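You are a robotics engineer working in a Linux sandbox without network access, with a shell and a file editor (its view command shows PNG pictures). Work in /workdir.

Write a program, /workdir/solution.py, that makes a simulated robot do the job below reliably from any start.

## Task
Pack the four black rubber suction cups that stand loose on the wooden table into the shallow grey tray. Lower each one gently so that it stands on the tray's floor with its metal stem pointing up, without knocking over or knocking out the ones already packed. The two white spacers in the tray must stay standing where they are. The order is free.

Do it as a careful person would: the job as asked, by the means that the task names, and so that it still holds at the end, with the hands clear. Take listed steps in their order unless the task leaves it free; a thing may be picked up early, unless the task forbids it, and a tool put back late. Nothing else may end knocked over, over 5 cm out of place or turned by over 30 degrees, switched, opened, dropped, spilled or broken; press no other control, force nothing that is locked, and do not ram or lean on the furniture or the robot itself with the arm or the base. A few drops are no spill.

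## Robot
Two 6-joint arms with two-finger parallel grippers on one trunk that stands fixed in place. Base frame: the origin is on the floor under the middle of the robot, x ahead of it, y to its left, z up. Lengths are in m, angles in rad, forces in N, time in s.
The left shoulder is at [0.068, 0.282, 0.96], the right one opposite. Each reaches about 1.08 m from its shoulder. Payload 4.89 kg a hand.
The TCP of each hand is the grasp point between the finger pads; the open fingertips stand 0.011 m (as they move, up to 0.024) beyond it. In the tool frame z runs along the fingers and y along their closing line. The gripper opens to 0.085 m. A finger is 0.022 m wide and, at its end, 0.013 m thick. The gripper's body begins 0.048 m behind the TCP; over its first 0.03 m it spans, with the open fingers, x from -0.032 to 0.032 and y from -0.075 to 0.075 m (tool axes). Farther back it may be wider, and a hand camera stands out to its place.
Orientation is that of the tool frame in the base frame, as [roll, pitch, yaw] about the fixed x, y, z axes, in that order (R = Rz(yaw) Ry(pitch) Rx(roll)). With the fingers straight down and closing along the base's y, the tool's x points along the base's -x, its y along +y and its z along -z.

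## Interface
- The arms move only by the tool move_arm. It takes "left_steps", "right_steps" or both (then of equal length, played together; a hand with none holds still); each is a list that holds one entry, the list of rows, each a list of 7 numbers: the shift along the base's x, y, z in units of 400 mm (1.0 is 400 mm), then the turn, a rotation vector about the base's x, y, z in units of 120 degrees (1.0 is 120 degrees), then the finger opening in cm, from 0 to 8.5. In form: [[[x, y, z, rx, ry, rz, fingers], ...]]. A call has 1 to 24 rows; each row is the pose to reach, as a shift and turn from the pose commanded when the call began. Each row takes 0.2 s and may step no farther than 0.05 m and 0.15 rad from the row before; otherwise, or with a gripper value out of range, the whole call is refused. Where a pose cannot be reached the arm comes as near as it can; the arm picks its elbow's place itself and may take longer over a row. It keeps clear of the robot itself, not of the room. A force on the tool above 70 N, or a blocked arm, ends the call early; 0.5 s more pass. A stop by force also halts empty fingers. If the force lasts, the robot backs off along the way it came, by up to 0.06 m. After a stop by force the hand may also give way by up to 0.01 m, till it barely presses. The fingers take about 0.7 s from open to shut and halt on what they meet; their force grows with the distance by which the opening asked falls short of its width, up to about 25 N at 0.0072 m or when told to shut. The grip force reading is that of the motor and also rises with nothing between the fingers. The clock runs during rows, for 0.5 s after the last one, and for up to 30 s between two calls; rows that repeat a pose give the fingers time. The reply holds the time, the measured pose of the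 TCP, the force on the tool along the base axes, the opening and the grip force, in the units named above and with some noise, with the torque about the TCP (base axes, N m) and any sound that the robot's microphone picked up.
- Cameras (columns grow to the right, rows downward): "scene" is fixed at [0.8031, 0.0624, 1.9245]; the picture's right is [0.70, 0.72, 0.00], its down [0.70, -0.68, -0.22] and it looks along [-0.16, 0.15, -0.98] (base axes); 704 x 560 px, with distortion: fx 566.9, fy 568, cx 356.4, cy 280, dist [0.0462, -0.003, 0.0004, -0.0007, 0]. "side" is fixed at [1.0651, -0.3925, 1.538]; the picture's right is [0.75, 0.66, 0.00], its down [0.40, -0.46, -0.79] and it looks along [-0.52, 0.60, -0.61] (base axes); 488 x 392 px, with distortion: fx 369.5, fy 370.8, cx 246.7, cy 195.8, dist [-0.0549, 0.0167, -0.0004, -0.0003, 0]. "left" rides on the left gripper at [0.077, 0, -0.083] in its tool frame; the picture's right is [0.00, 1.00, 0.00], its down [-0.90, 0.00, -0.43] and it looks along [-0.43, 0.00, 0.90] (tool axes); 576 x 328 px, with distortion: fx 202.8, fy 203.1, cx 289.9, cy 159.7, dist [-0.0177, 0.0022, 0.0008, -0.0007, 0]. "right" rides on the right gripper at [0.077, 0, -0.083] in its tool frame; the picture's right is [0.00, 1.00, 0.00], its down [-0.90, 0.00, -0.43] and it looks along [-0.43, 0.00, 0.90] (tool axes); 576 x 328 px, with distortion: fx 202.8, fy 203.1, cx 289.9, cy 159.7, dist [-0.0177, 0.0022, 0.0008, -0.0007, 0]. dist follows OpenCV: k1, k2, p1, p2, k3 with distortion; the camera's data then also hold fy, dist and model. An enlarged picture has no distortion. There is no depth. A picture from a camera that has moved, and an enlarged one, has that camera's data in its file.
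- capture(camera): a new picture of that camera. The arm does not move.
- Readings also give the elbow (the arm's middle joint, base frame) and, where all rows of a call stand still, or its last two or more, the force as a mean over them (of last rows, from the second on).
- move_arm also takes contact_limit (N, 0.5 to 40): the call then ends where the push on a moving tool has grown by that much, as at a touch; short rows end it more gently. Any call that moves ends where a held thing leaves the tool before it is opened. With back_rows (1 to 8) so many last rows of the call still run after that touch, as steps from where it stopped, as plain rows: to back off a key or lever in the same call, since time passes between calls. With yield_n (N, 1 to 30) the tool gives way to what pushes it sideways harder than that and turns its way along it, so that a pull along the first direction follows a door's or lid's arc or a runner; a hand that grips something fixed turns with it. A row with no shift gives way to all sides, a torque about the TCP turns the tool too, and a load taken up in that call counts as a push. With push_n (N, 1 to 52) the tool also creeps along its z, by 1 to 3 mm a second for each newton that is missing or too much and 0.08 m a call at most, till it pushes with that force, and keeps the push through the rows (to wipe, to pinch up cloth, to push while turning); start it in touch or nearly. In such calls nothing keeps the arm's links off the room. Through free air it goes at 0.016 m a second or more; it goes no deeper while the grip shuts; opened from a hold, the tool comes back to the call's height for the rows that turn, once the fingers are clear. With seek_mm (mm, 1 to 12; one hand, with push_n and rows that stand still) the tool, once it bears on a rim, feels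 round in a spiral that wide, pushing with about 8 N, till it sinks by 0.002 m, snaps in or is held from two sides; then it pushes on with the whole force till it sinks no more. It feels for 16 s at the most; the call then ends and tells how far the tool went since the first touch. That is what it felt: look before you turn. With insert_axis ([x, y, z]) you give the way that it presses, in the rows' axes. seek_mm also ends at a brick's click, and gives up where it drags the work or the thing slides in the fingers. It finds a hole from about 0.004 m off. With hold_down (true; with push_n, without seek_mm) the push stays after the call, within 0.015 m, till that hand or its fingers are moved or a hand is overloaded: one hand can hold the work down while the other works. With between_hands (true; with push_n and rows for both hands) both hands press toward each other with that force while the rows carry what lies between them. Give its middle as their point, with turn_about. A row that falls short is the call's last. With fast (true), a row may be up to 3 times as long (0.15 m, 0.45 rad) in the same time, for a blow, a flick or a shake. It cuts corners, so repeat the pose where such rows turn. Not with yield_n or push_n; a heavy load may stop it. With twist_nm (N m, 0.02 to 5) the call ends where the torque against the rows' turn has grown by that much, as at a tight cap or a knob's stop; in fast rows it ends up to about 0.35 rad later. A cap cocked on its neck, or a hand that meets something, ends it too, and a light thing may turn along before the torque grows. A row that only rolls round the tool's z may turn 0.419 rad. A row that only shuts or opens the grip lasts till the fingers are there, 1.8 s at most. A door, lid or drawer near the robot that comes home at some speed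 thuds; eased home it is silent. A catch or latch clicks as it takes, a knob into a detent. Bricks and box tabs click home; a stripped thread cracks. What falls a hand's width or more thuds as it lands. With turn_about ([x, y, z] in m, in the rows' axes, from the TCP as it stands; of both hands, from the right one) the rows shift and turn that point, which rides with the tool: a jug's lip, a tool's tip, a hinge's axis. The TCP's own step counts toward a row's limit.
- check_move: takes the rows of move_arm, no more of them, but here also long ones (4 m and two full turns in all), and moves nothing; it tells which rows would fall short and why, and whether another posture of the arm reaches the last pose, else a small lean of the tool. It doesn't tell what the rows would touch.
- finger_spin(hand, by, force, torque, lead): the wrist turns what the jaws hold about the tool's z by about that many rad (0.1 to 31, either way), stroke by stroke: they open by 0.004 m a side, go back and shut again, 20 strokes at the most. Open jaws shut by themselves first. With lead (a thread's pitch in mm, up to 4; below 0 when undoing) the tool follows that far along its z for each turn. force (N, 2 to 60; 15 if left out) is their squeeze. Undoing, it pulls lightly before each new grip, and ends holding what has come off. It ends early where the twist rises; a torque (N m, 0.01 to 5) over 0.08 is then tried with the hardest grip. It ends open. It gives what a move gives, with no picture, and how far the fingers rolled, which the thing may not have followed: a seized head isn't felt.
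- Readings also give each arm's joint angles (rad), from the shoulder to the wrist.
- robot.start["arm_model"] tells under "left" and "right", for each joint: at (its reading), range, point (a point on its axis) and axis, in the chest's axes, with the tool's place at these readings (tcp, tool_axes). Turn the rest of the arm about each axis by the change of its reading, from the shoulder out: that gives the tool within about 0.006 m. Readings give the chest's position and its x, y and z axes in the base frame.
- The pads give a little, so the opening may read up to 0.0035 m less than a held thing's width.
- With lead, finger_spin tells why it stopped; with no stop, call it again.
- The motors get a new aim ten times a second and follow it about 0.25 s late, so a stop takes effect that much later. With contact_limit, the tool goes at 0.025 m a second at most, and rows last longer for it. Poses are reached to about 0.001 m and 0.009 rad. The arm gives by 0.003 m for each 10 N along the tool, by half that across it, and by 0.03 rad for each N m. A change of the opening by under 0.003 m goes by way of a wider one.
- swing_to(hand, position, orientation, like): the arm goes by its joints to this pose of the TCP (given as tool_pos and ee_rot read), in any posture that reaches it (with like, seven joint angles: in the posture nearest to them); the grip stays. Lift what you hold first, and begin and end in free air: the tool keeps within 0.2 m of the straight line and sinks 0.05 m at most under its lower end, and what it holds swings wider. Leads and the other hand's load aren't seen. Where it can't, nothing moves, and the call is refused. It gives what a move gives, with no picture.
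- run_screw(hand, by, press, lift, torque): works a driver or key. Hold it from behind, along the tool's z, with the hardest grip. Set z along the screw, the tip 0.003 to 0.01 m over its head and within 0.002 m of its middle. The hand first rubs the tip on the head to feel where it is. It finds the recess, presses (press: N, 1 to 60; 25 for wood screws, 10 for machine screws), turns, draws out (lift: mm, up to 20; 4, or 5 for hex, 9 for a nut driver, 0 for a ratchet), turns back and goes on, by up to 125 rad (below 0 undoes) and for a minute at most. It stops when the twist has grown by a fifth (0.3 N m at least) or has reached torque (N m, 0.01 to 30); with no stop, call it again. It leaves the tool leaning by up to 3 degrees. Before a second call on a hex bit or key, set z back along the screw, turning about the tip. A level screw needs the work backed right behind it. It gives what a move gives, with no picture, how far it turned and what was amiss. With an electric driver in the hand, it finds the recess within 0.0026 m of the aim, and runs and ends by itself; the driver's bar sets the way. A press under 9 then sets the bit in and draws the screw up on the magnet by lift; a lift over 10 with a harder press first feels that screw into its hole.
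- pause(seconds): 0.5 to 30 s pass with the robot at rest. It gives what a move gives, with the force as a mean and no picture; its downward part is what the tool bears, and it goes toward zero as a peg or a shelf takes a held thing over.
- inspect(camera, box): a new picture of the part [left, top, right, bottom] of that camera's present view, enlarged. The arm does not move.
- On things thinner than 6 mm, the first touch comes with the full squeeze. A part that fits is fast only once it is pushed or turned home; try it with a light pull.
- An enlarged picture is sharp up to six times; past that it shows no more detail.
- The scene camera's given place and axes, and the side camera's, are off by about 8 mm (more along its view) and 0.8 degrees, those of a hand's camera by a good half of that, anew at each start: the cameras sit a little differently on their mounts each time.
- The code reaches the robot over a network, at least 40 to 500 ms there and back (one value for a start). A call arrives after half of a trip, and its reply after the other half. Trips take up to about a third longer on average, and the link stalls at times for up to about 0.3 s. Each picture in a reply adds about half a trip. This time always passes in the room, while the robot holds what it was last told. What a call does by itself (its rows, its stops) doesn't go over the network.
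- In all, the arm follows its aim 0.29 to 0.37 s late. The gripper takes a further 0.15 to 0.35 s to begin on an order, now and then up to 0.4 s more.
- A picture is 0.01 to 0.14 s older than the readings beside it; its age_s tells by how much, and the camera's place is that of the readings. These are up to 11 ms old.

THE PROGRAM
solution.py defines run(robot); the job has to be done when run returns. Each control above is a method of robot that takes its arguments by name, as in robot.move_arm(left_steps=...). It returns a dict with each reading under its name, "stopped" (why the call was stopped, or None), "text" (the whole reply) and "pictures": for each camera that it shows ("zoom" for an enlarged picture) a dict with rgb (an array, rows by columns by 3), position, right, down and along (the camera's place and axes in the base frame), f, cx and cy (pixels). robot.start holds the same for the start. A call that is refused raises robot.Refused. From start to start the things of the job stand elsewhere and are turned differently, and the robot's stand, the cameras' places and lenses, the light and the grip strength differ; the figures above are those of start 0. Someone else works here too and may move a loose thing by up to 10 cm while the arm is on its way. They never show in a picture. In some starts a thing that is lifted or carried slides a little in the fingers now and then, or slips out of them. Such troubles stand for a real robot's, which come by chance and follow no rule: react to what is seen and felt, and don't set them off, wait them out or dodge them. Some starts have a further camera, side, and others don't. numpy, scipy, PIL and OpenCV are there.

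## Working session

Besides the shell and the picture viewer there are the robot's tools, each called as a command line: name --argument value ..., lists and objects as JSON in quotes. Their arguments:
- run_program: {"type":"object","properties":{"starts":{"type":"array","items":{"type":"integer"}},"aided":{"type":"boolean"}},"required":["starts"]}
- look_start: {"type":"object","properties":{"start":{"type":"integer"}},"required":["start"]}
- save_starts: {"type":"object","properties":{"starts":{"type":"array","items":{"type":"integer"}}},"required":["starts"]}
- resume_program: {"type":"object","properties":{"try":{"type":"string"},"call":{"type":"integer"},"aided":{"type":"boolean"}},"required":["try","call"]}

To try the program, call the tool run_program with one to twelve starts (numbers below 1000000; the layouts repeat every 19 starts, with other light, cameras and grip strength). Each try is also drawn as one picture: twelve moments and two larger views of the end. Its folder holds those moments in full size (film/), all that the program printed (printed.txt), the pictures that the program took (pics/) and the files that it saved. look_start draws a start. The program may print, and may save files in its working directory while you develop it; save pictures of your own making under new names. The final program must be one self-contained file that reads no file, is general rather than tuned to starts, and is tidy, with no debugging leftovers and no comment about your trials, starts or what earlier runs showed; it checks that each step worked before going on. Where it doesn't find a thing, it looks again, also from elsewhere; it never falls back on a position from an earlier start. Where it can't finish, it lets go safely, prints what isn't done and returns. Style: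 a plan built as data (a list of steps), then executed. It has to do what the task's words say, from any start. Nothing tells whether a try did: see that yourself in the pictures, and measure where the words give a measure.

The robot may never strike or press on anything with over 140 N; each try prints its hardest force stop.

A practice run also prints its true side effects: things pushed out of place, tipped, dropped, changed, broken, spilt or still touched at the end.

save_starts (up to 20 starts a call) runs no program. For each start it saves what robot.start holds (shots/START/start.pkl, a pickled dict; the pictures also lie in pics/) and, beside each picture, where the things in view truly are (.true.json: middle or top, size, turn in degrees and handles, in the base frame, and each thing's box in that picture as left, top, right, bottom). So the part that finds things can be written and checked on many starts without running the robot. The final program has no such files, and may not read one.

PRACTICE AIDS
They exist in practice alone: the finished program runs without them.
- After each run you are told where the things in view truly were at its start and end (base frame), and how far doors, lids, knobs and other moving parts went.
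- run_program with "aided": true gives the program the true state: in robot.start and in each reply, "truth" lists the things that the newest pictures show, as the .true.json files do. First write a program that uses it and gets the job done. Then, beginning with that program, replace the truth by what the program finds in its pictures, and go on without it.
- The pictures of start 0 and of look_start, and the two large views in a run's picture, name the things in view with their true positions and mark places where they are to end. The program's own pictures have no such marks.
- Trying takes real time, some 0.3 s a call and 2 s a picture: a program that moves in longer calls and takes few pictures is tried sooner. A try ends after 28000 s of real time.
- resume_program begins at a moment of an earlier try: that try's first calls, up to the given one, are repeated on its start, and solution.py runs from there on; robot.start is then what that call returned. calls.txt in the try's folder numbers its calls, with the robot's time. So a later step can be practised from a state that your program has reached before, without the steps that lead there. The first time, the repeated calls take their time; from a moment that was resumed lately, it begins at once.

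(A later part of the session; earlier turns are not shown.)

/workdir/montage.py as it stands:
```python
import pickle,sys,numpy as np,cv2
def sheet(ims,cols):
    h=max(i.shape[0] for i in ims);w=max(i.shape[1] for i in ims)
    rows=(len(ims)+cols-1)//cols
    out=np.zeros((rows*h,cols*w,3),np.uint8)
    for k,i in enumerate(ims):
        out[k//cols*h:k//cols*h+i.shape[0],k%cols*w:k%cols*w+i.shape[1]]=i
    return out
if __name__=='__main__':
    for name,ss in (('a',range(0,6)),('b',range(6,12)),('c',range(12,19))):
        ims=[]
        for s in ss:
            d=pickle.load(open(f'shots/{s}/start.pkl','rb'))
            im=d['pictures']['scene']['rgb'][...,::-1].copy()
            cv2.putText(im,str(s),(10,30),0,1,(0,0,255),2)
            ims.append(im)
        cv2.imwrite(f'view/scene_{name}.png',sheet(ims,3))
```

View /workdir/view/scene_a.png

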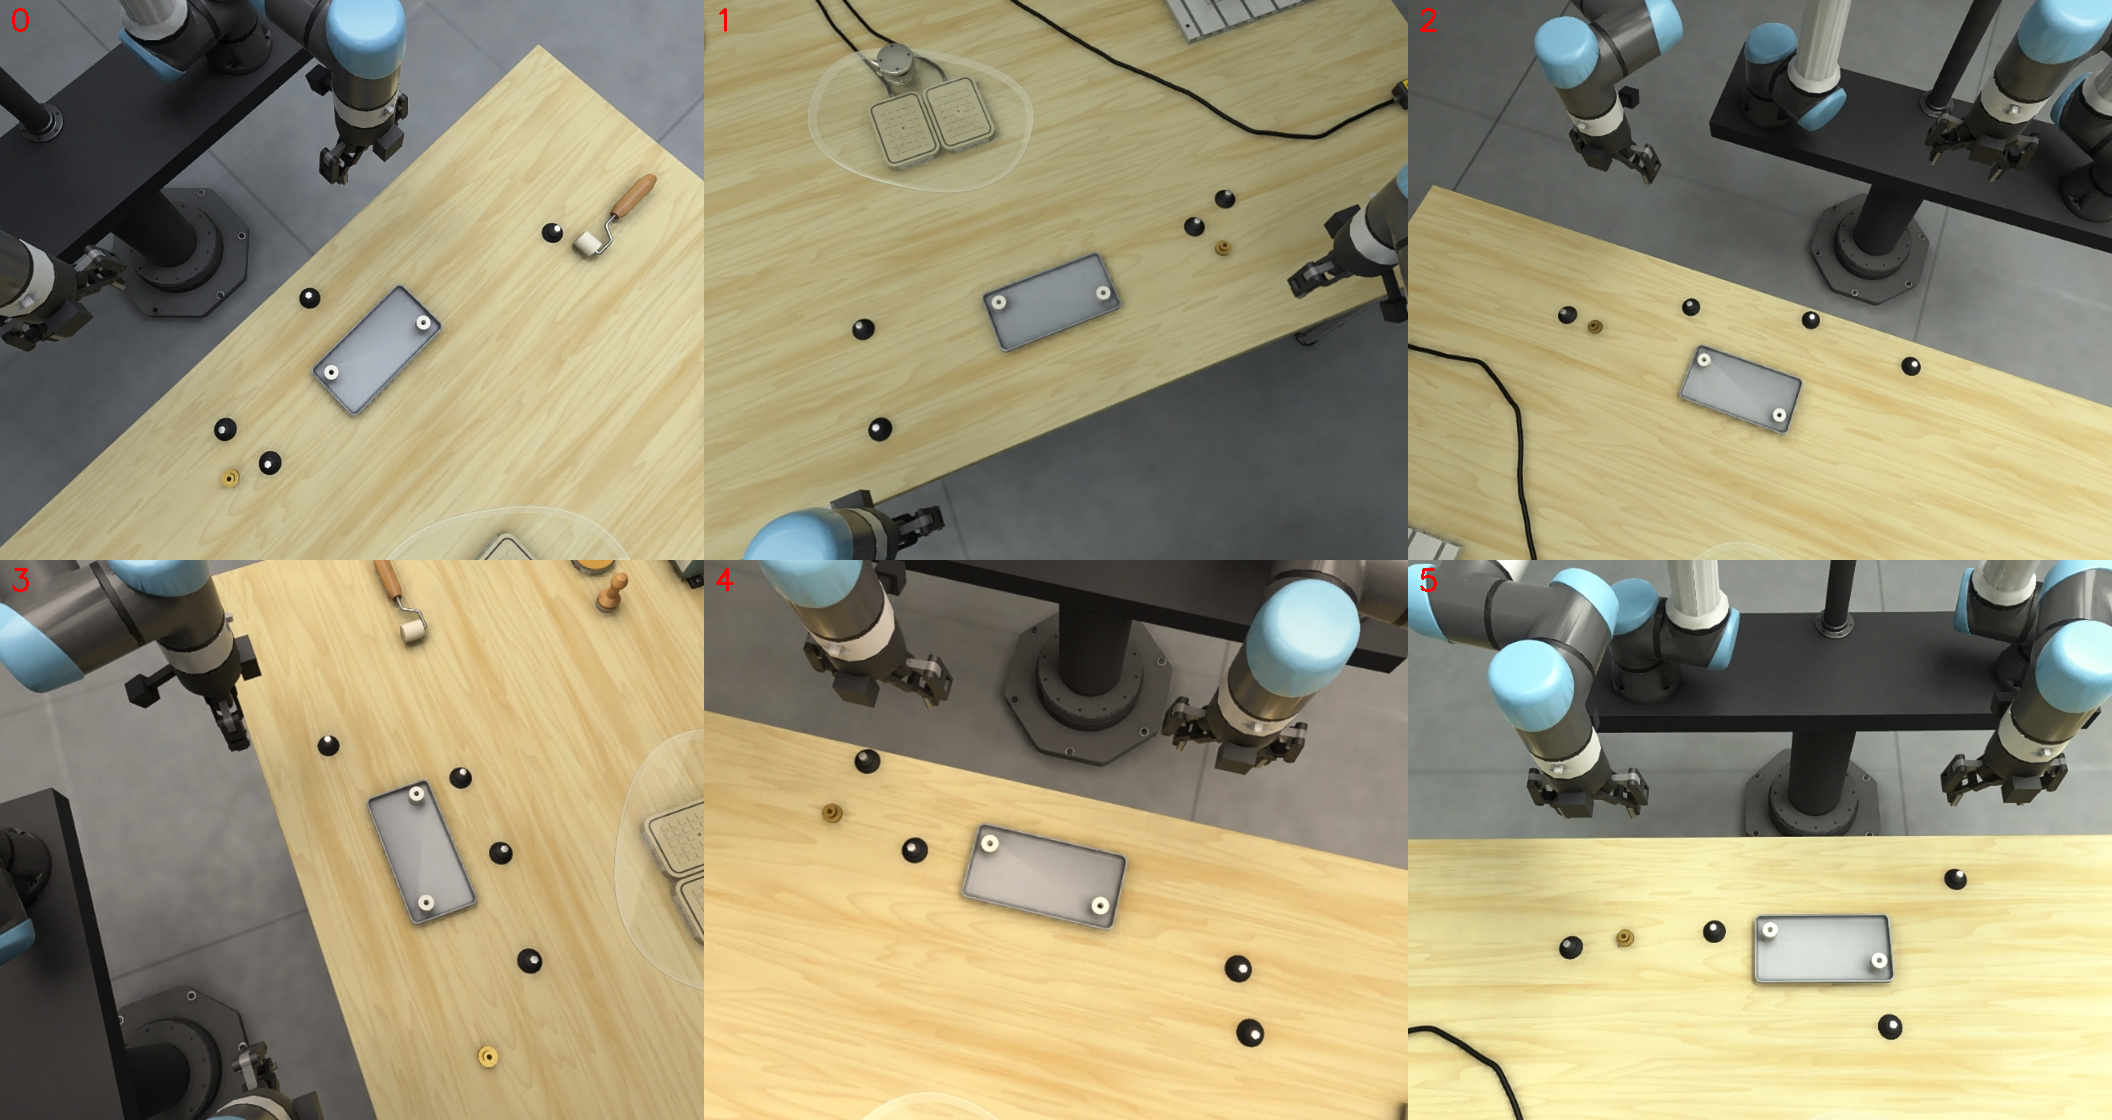

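View /workdir/view/scene_b.png

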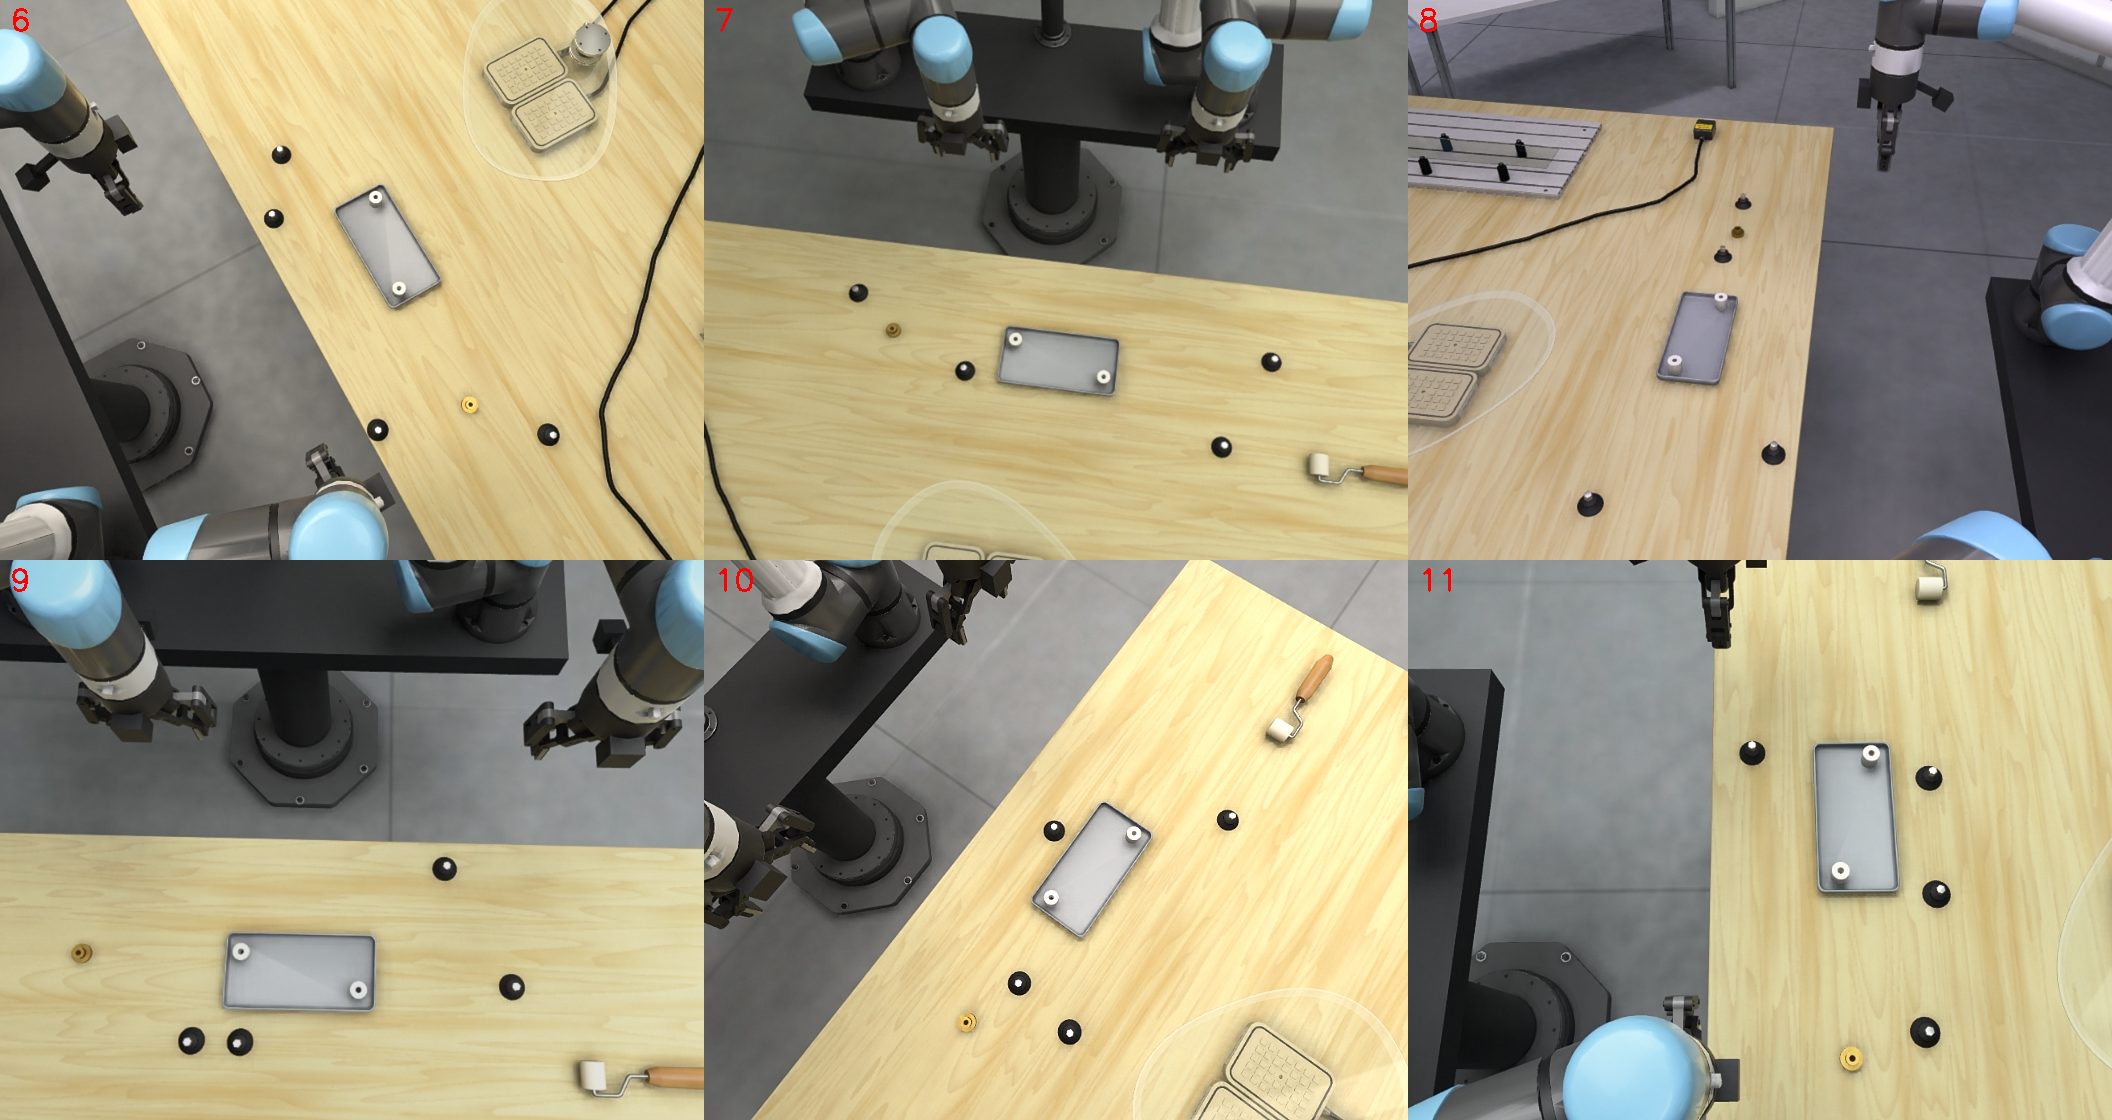

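View /workdir/view/scene_c.png

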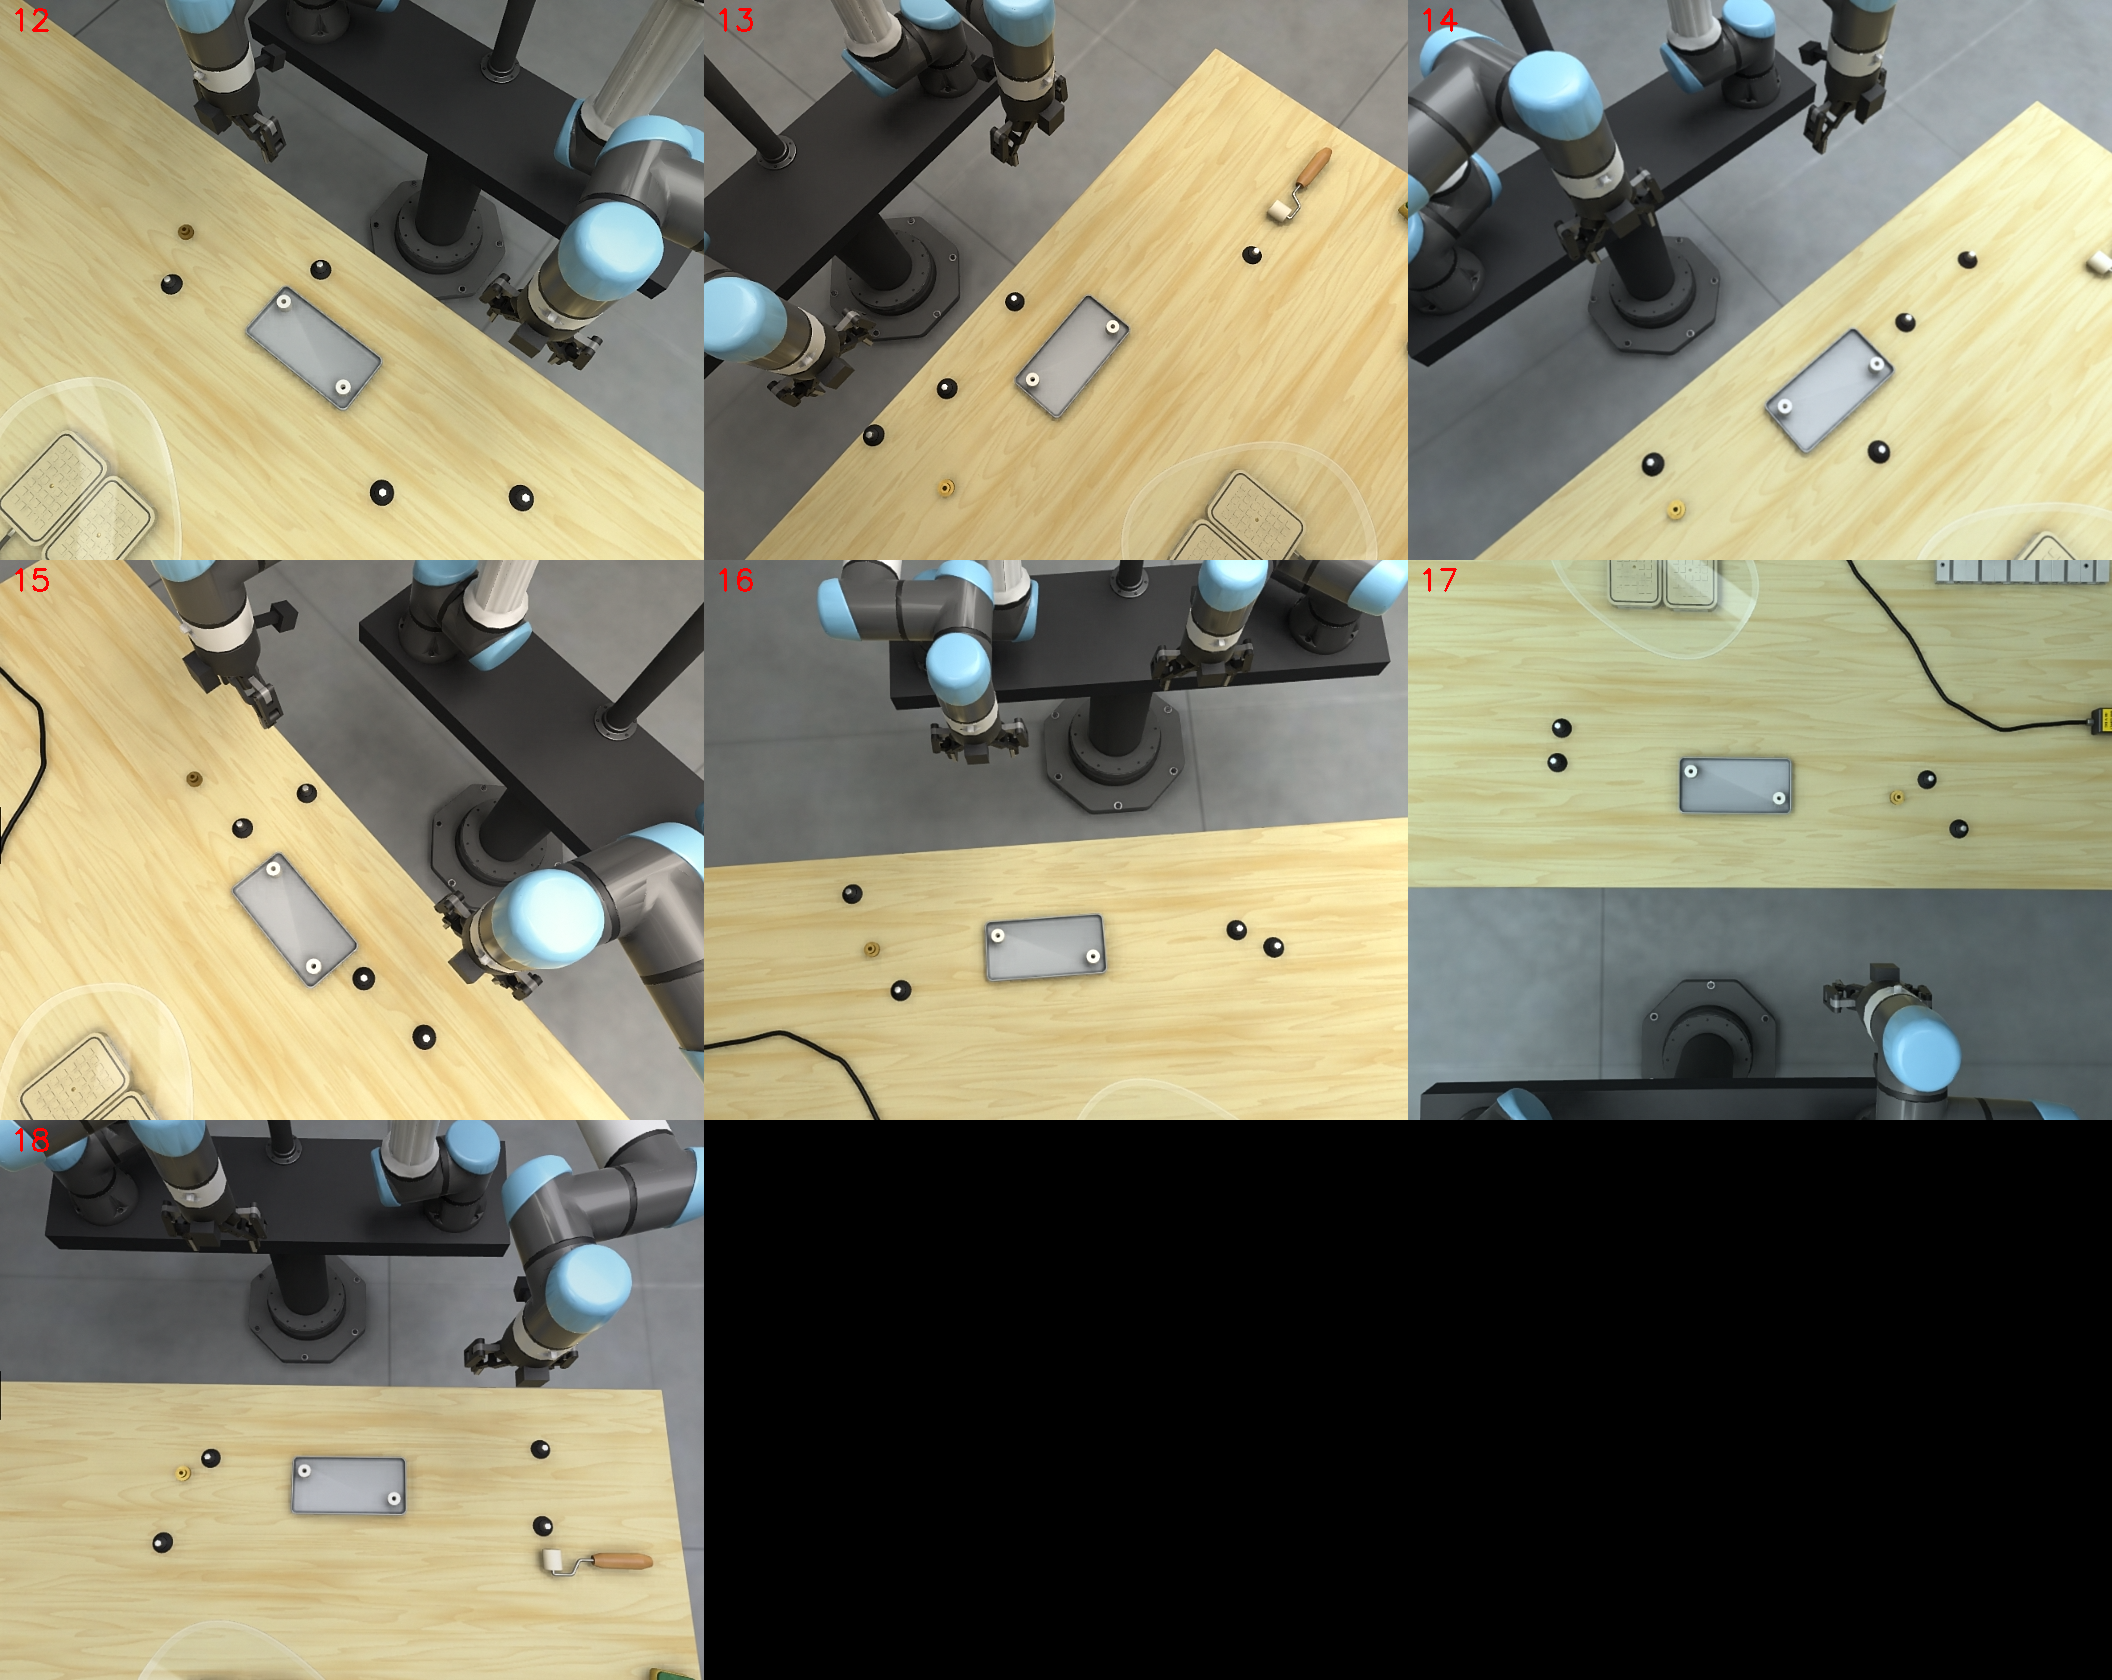

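```bash
cd /workdir; cat > solution.py <<'E'
import numpy as np, pickle
from scipy.spatial.transform import Rotation as Rot
def proj(c,P):
    d=np.asarray(P)-c['position']; x,y=d@c['right']/(d@c['along']),d@c['down']/(d@c['along'])
    return c['cx']+c['f']*x,c['cy']+c['f']*y
def run(robot):
    s=robot.start; log=[]
    cups=[t for t in s['truth'] if 'cup' in t['name']]
    print(s['truth'])
    P=np.array([0.758,-0.104,0.934])
    for cam in('side','scene'):
        u,v=proj(s['pictures'][cam],P)
        r=robot.inspect(camera=cam,box=[int(u-30),int(v-25),int(u+30),int(v+25)]); log.append(r); print(r['text'])
    cur=np.array(s['right_tool_pos'])
    def go(p,op):
        nonlocal cur
        d=np.array(p)-cur; n=max(2,int(np.ceil(np.linalg.norm(d)/0.04)))
        r=robot.move_arm(right_steps=[[[*(d*(k+1)/n/0.4),0,0,0,op] for k in range(n)]])
        cur=np.array(p); print(r['text'],list(r['pictures'])); log.append(r); return r
    go([0.758,-0.104,1.10],8.5)
    go([0.758,-0.104,1.02],8.5)
    r=go([0.758,-0.104,0.98],4.0)
    r=robot.capture(camera='right'); log.append(r)
    u,v=proj(r['pictures']['right'],P)
    r=robot.inspect(camera='right',box=[int(u-48),int(v-35),int(u+48),int(v+35)]); log.append(r); print(r['text'])
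    r=go([0.70,-0.104,0.98],8.5)
    r=go([0.70,-0.104,0.945],8.5)
    r=robot.capture(camera='right'); log.append(r)
    u,v=proj(r['pictures']['right'],P)
    r=robot.inspect(camera='right',box=[int(u-48),int(v-35),int(u+48),int(v+35)]); log.append(r); print(r['text'])
    r=go([0.70,-0.104,1.05],8.5)
    pickle.dump(log,open('log.pkl','wb'))
E
sed -i 's/r=go(\[0.70,-0.104,0.945\],8.5)/r=go([0.70,-0.104,0.97],8.5)/' solution.py
```

```text
(no output)
```

run_program --starts '[0]' --aided true

```text
start 0: the program ran to its end; ended at 15 s after 12 calls; force stops 0; side effects: none; picture: runs/002_start0/film.png
truly, at the start (base frame, m): spare suction cup middle [0.603, 0.133, 0.934], turned 164.0 degrees; seal tray top [0.75, 0.155, 0.924], turned -90.0 degrees; spare suction cup middle [0.824, 0.529, 0.934], turned -90.0 degrees; spare suction cup middle [0.758, -0.104, 0.934], turned 179.0 degrees; spare suction cup middle [0.666, -0.121, 0.934], turned 28.0 degrees; white nylon spacer middle [0.775, 0.24, 0.936], turned -90.0 degrees; white nylon spacer middle [0.725, 0.07, 0.936], turned -90.0 degrees; grey seal tray middle [0.75, 0.155, 0.927], turned -90.0 degrees; brass thumb nut middle [0.73, -0.165, 0.928], turned -90.0 degrees
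truly, at the end (base frame, m): spare suction cup middle [0.603, 0.133, 0.934], turned 164.0 degrees; seal tray top [0.75, 0.155, 0.924], turned -90.0 degrees; spare suction cup middle [0.824, 0.529, 0.934], turned -90.0 degrees; spare suction cup middle [0.758, -0.104, 0.934], turned 179.0 degrees; spare suction cup middle [0.666, -0.121, 0.934], turned 28.0 degrees; white nylon spacer middle [0.775, 0.24, 0.936], turned -90.0 degrees; white nylon spacer middle [0.725, 0.07, 0.936], turned -90.0 degrees; brass thumb nut middle [0.73, -0.165, 0.928], turned -90.0 degrees; grey seal tray middle [0.75, 0.155, 0.927], turned -90.0 degrees
, 0.0, 0.0], [0.0, 1.0, 0.0], [0.0, 0.0, 1.0]] []
4.66 times; it has an f, cx and cy of its own
clock: 10.8
left_tool_pos: [0.5504, 0.3149, 1.1488]
left_ee_rot: [-3.141, 0.0, -3.141]
left_contact_force: [0.1, 0.2, 0.4]
left_ft_torque: [-0.01, 0.02, -0.01]
left_opening: 0.0852
left_grasp_force: 0.1
left_joint angles: [-0.059, -0.021, 0.0, 1.576, 1.557, 1.571, -0.059]
left_elbow: [0.0553, 0.4133, 1.3842]
right_tool_pos: [0.7018, -0.1058, 0.9796]
right_ee_rot: [3.142, -0.002, -3.141]
right_contact_force: [-0.4, -0.5, -0.2]
right_ft_torque: [0.0, -0.03, 0.02]
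right_opening: 0.0851
right_grasp_force: 0.0
right_joint angles: [0.267, 0.553, 0.0, 1.276, 1.827, 1.571, 0.267]
right_elbow: [0.2749, -0.3535, 1.3217]
right joints allow a turn about the tool's z of: [2.793, -3.316]
chest position: [-0.0, 0.0001, 0.96]
chest axes: [[1.0, 0.0, 0.0], [0.0, 1.0, 0.0], [0.0, 0.0, 1.0]] []
clock: 12.2
left_tool_pos: [0.5503, 0.315, 1.1489]
left_ee_rot: [-3.141, 0.0, -3.141]
left_contact_force: [-0.6, 0.6, -0.4]
left_ft_torque: [-0.02, 0.01, -0.02]
left_opening: 0.0852
left_grasp_force: 0.1
left_joint angles: [-0.059, -0.021, 0.0, 1.576, 1.555, 1.571, -0.059]
left_elbow: [0.0553, 0.4133, 1.3842]
right_tool_pos: [0.7015, -0.1052, 0.9701]
right_ee_rot: [3.142, -0.002, -3.141]
right_contact_force: [0.8, 0.6, -0.4]
right_ft_torque: [0.01, -0.01, -0.02]
right_opening: 0.0851
right_grasp_force: 0.2
right_joint angles: [0.267, 0.559, 0.0, 1.29, 1.848, 1.571, 0.267]
right_elbow: [0.274, -0.3568, 1.3182]
right joints allow a turn about the tool's z of: [2.793, -3.316]
chest position: [-0.0, 0.0001, 0.96]
chest axes: [[1.0, 0.0, 0.0], [0.0, 1.0, 0.0], [0.0, 0.0, 1.0]] []
4.62 times; it has an f, cx and cy of its own
clock: 15.0
left_tool_pos: [0.5504, 0.315, 1.1488]
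left_ee_rot: [-3.141, 0.0, -3.141]
left_contact_force: [-0.2, -0.2, 0.3]
left_ft_torque: [0.0, 0.04, 0.0]
left_opening: 0.0852
left_grasp_force: 0.1
left_joint angles: [-0.059, -0.021, 0.0, 1.576, 1.557, 1.571, -0.059]
left_elbow: [0.0553, 0.4133, 1.3842]
right_tool_pos: [0.7011, -0.1037, 1.0506]
right_ee_rot: [3.142, 0.0, -3.141]
right_contact_force: [0.0, 0.0, 0.0]
right_ft_torque: [0.01, 0.0, 0.01]
right_opening: 0.0851
right_grasp_force: 0.1
right_joint angles: [0.269, 0.522, 0.0, 1.141, 1.662, 1.571, 0.269]
right_elbow: [0.2615, -0.3571, 1.329]
right joints allow a turn about the tool's z of: [2.793, -3.316]
chest position: [0.0001, 0.0001, 0.96]
chest axes: [[1.0, 0.0, -0.0001], [0.0, 1.0, 0.0], [0.0001, 0.0, 1.0]] []
```

```bash
cd /workdir; ls -R runs/002_start0; cat runs/002_start0/calls.txt; grep -E "right_tool_pos|clock|times|right_opening" runs/002_start0/printed.txt | cut -c1-200; cat runs/002_start0/pics/*zoom*.json; python3 -c "
import cv2,glob
from montage import sheet
fs=sorted(glob.glob('runs/002_start0/pics/*.png'))
fs=[f for f in fs if '000_' not in f]
print(fs,[cv2.imread(f).shape for f in fs])
cv2.imwrite('view/a.png',sheet([cv2.imread(f) for f in fs],3))
"
```

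```text
runs/002_start0:
calls.txt
film
film.png
log.pkl
pics
printed.txt
solution.py

runs/002_start0/film:
00_0s.png
01_0s.png
02_6s.png
03_6s.png
04_6s.png
05_6s.png
06_11s.png
07_11s.png
08_11s.png
09_11s.png
10_15s.png
11_15s.png

runs/002_start0/pics:
000_left.json
000_left.png
000_right.json
000_right.png
000_scene.json
000_scene.png
000_side.json
000_side.png
001_zoom.json
001_zoom.png
002_zoom.json
002_zoom.png
007_right.json
007_right.png
008_zoom.json
008_zoom.png
012_right.json
012_right.png
013_zoom.json
013_zoom.png
1 0.3 s inspect
2 1.0 s inspect
3 3.8 s move_arm
4 5.4 s move_arm
5 7.5 s move_arm
6 7.9 s capture
7 8.5 s inspect
8 10.8 s move_arm
9 12.2 s move_arm
10 12.6 s capture
11 13.2 s inspect
12 15.0 s move_arm
7.71 times; it has an f, cx and cy of its own
11.39 times; it has an f, cx and cy of its own
clock: 3.8
right_tool_pos: [0.7602, -0.104, 1.1045]
right_opening: 0.0854
clock: 5.4
right_tool_pos: [0.7575, -0.1032, 1.0238]
right_opening: 0.0854
clock: 7.5
right_tool_pos: [0.7585, -0.1035, 0.9808]
right_opening: 0.0397
4.66 times; it has an f, cx and cy of its own
clock: 10.8
right_tool_pos: [0.7018, -0.1058, 0.9796]
right_opening: 0.0851
clock: 12.2
right_tool_pos: [0.7015, -0.1052, 0.9701]
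right_opening: 0.0851
4.62 times; it has an f, cx and cy of its own
clock: 15.0
right_tool_pos: [0.7011, -0.1037, 1.0506]
right_opening: 0.0851
{"position": [1.0651, -0.3925, 1.538], "right": [0.7524, 0.6587, 0.0], "down": [0.4022, -0.4595, -0.7919], "along": [-0.5216, 0.5959, -0.6106], "f": 2850.4, "cx": 412.7, "cy": -703.9, "age_s": 0.075}{"position": [0.8031, 0.0624, 1.9245], "right": [0.6959, 0.7181, 0.0], "down": [0.7006, -0.679, -0.2192], "along": [-0.1574, 0.1526, -0.9757], "f": 6458.4, "cx": 1374.7, "cy": -1729.0, "age_s": 0.08}{"position": [0.682, -0.1033, 1.064], "right": [-0.0008, 1.0, -0.0002], "down": [0.9032, 0.0009, 0.4291], "along": [0.4291, 0.0002, -0.9032], "f": 945.7, "cx": 296.7, "cy": 82.4, "age_s": 0.027}{"position": [0.6248, -0.1052, 1.0539], "right": [-0.0008, 1.0, 0.0002], "down": [0.9035, 0.0006, 0.4284], "along": [0.4284, 0.0006, -0.9035], "f": 937.6, "cx": 282.4, "cy": -227.6, "age_s": 0.031}['runs/002_start0/pics/001_zoom.png', 'runs/002_start0/pics/002_zoom.png', 'runs/002_start0/pics/007_right.png', 'runs/002_start0/pics/008_zoom.png', 'runs/002_start0/pics/012_right.png', 'runs/002_start0/pics/013_zoom.png'] [(392, 488, 3), (563, 704, 3), (328, 576, 3), (326, 576, 3), (328, 576, 3), (326, 576, 3)]
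```

View /workdir/view/a.png

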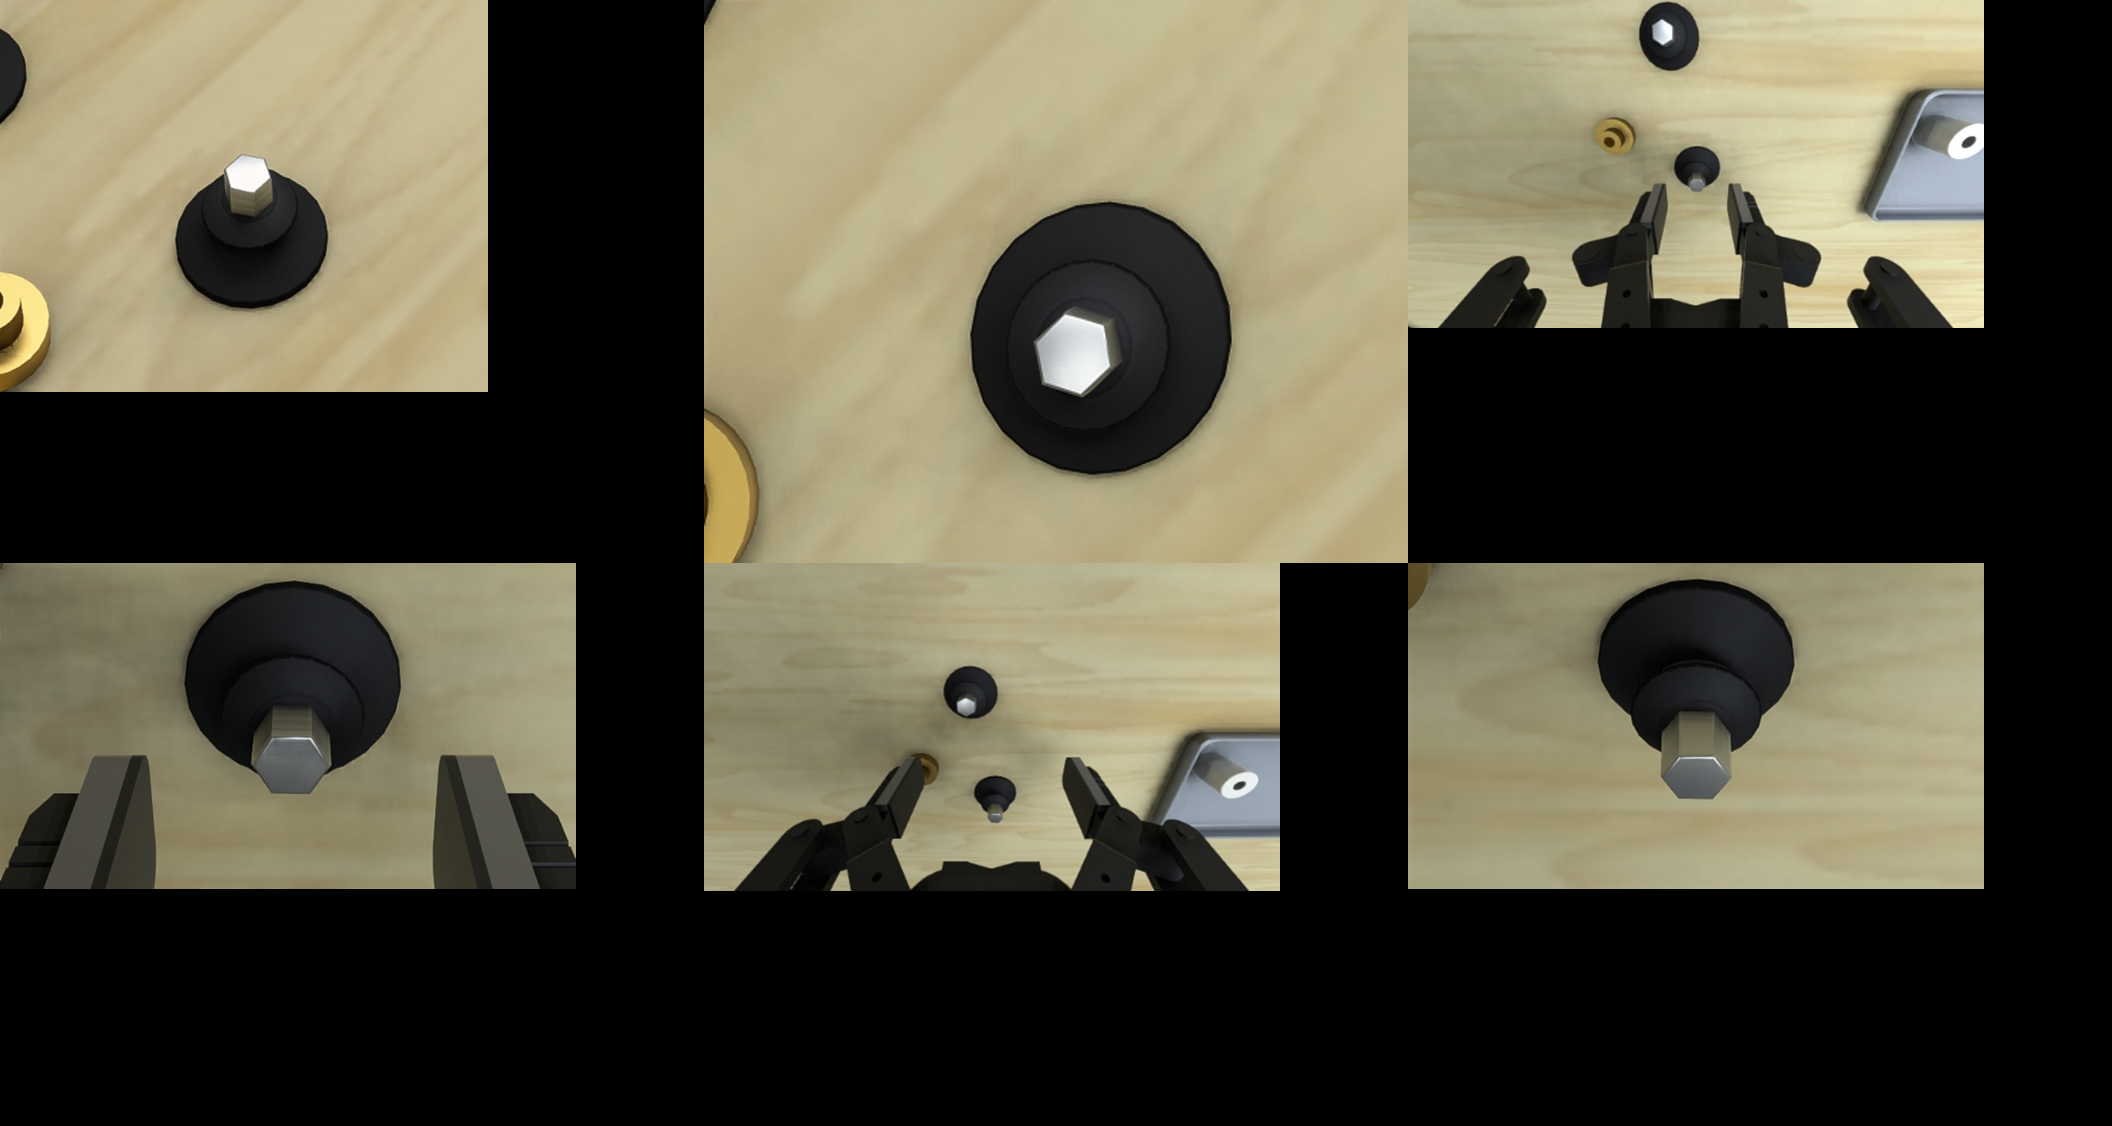

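```bash
cd /workdir; cat > geo.py <<'E'
import pickle,numpy as np,cv2
from scipy.optimize import least_squares
log=pickle.load(open('runs/002_start0/log.pkl','rb'))
zs=[r['pictures']['zoom'] for r in log if 'zoom' in r['pictures']]
def proj(c,P):
    d=np.asarray(P)-c['position']; z=d@c['along']
    return np.stack([c['cx']+c['f']*(d@c['right'])/z,c['cy']+c['f']*(d@c['down'])/z],-1)
a=np.linspace(0,2*np.pi,96,endpoint=False)
def circ(P,r,z,a=a): return P+np.stack([r*np.cos(a),r*np.sin(a),z+0*a],-1)
N=np.stack([np.cos(a),np.sin(a)],-1)
ims=[]
for c in zs:
    print({k:v for k,v in c.items() if k!='rgb'}.keys())
    g=c['rgb'].max(2); m=(g<75).astype(np.uint8)
    cs,_=cv2.findContours(m,cv2.RETR_EXTERNAL,cv2.CHAIN_APPROX_NONE)
    P0=np.array([.758,-.104,.92]); u=proj(c,P0)
    k=min([k for k in cs if len(k)>200],key=lambda k:np.linalg.norm(k[:,0].mean(0)-u))[:,0].astype(float)
    def res(P):
        h=(proj(c,np.vstack([circ(P,.019,0),circ(P,.019,.001)]))@N.T).max(0)
        return (k@N.T-h).max(1)+.5
    s=least_squares(res,P0,x_scale=.001,loss='soft_l1');s=least_squares(res,s.x,x_scale=.001,loss='cauchy');P=s.x;print(P,np.median(abs(s.fun)))
    im=cv2.resize((255*(c['rgb'][...,::-1]/255.)**.6).astype(np.uint8),None,fx=3,fy=3,interpolation=cv2.INTER_CUBIC)
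    def draw(p,col):
        for q in (proj(c,p)+.5)*3-.5: cv2.circle(im,tuple(int(round(x)) for x in q),1,col,-1)
    draw(circ(P,.019,0),(0,0,255));draw(circ(P,.0115,.0125),(0,255,0))
    h=np.radians(179+30+np.arange(6)*60)
    for z in(.018,.028):
        p=circ(P,.006,z,h); draw(np.vstack([np.linspace(p[i],p[i-1],8) for i in range(6)]),(255,0,255))
    u=(proj(c,P+[0,0,.012])*3).astype(int); w=450
    im=cv2.copyMakeBorder(im,w,w,w,w,0); ims.append(im[u[1]:u[1]+2*w,u[0]:u[0]+2*w])
from montage import sheet
cv2.imwrite('view/a.png',sheet(ims,2))
E
python3 geo.py
```

```text
dict_keys(['position', 'right', 'down', 'along', 'f', 'cx', 'cy', 'age_s'])
[ 0.75937725 -0.10424278  0.91896535] 0.5771211198869413
dict_keys(['position', 'right', 'down', 'along', 'f', 'cx', 'cy', 'age_s'])
[ 0.76649129 -0.10190318  0.933282  ] 0.3174146498604955
dict_keys(['position', 'right', 'down', 'along', 'f', 'cx', 'cy', 'age_s'])
[ 0.75923246 -0.10408225  0.91626355] 0.6607571703031212
dict_keys(['position', 'right', 'down', 'along', 'f', 'cx', 'cy', 'age_s'])
[ 0.7584239  -0.10411842  0.91698942] 0.7803498118292964
```

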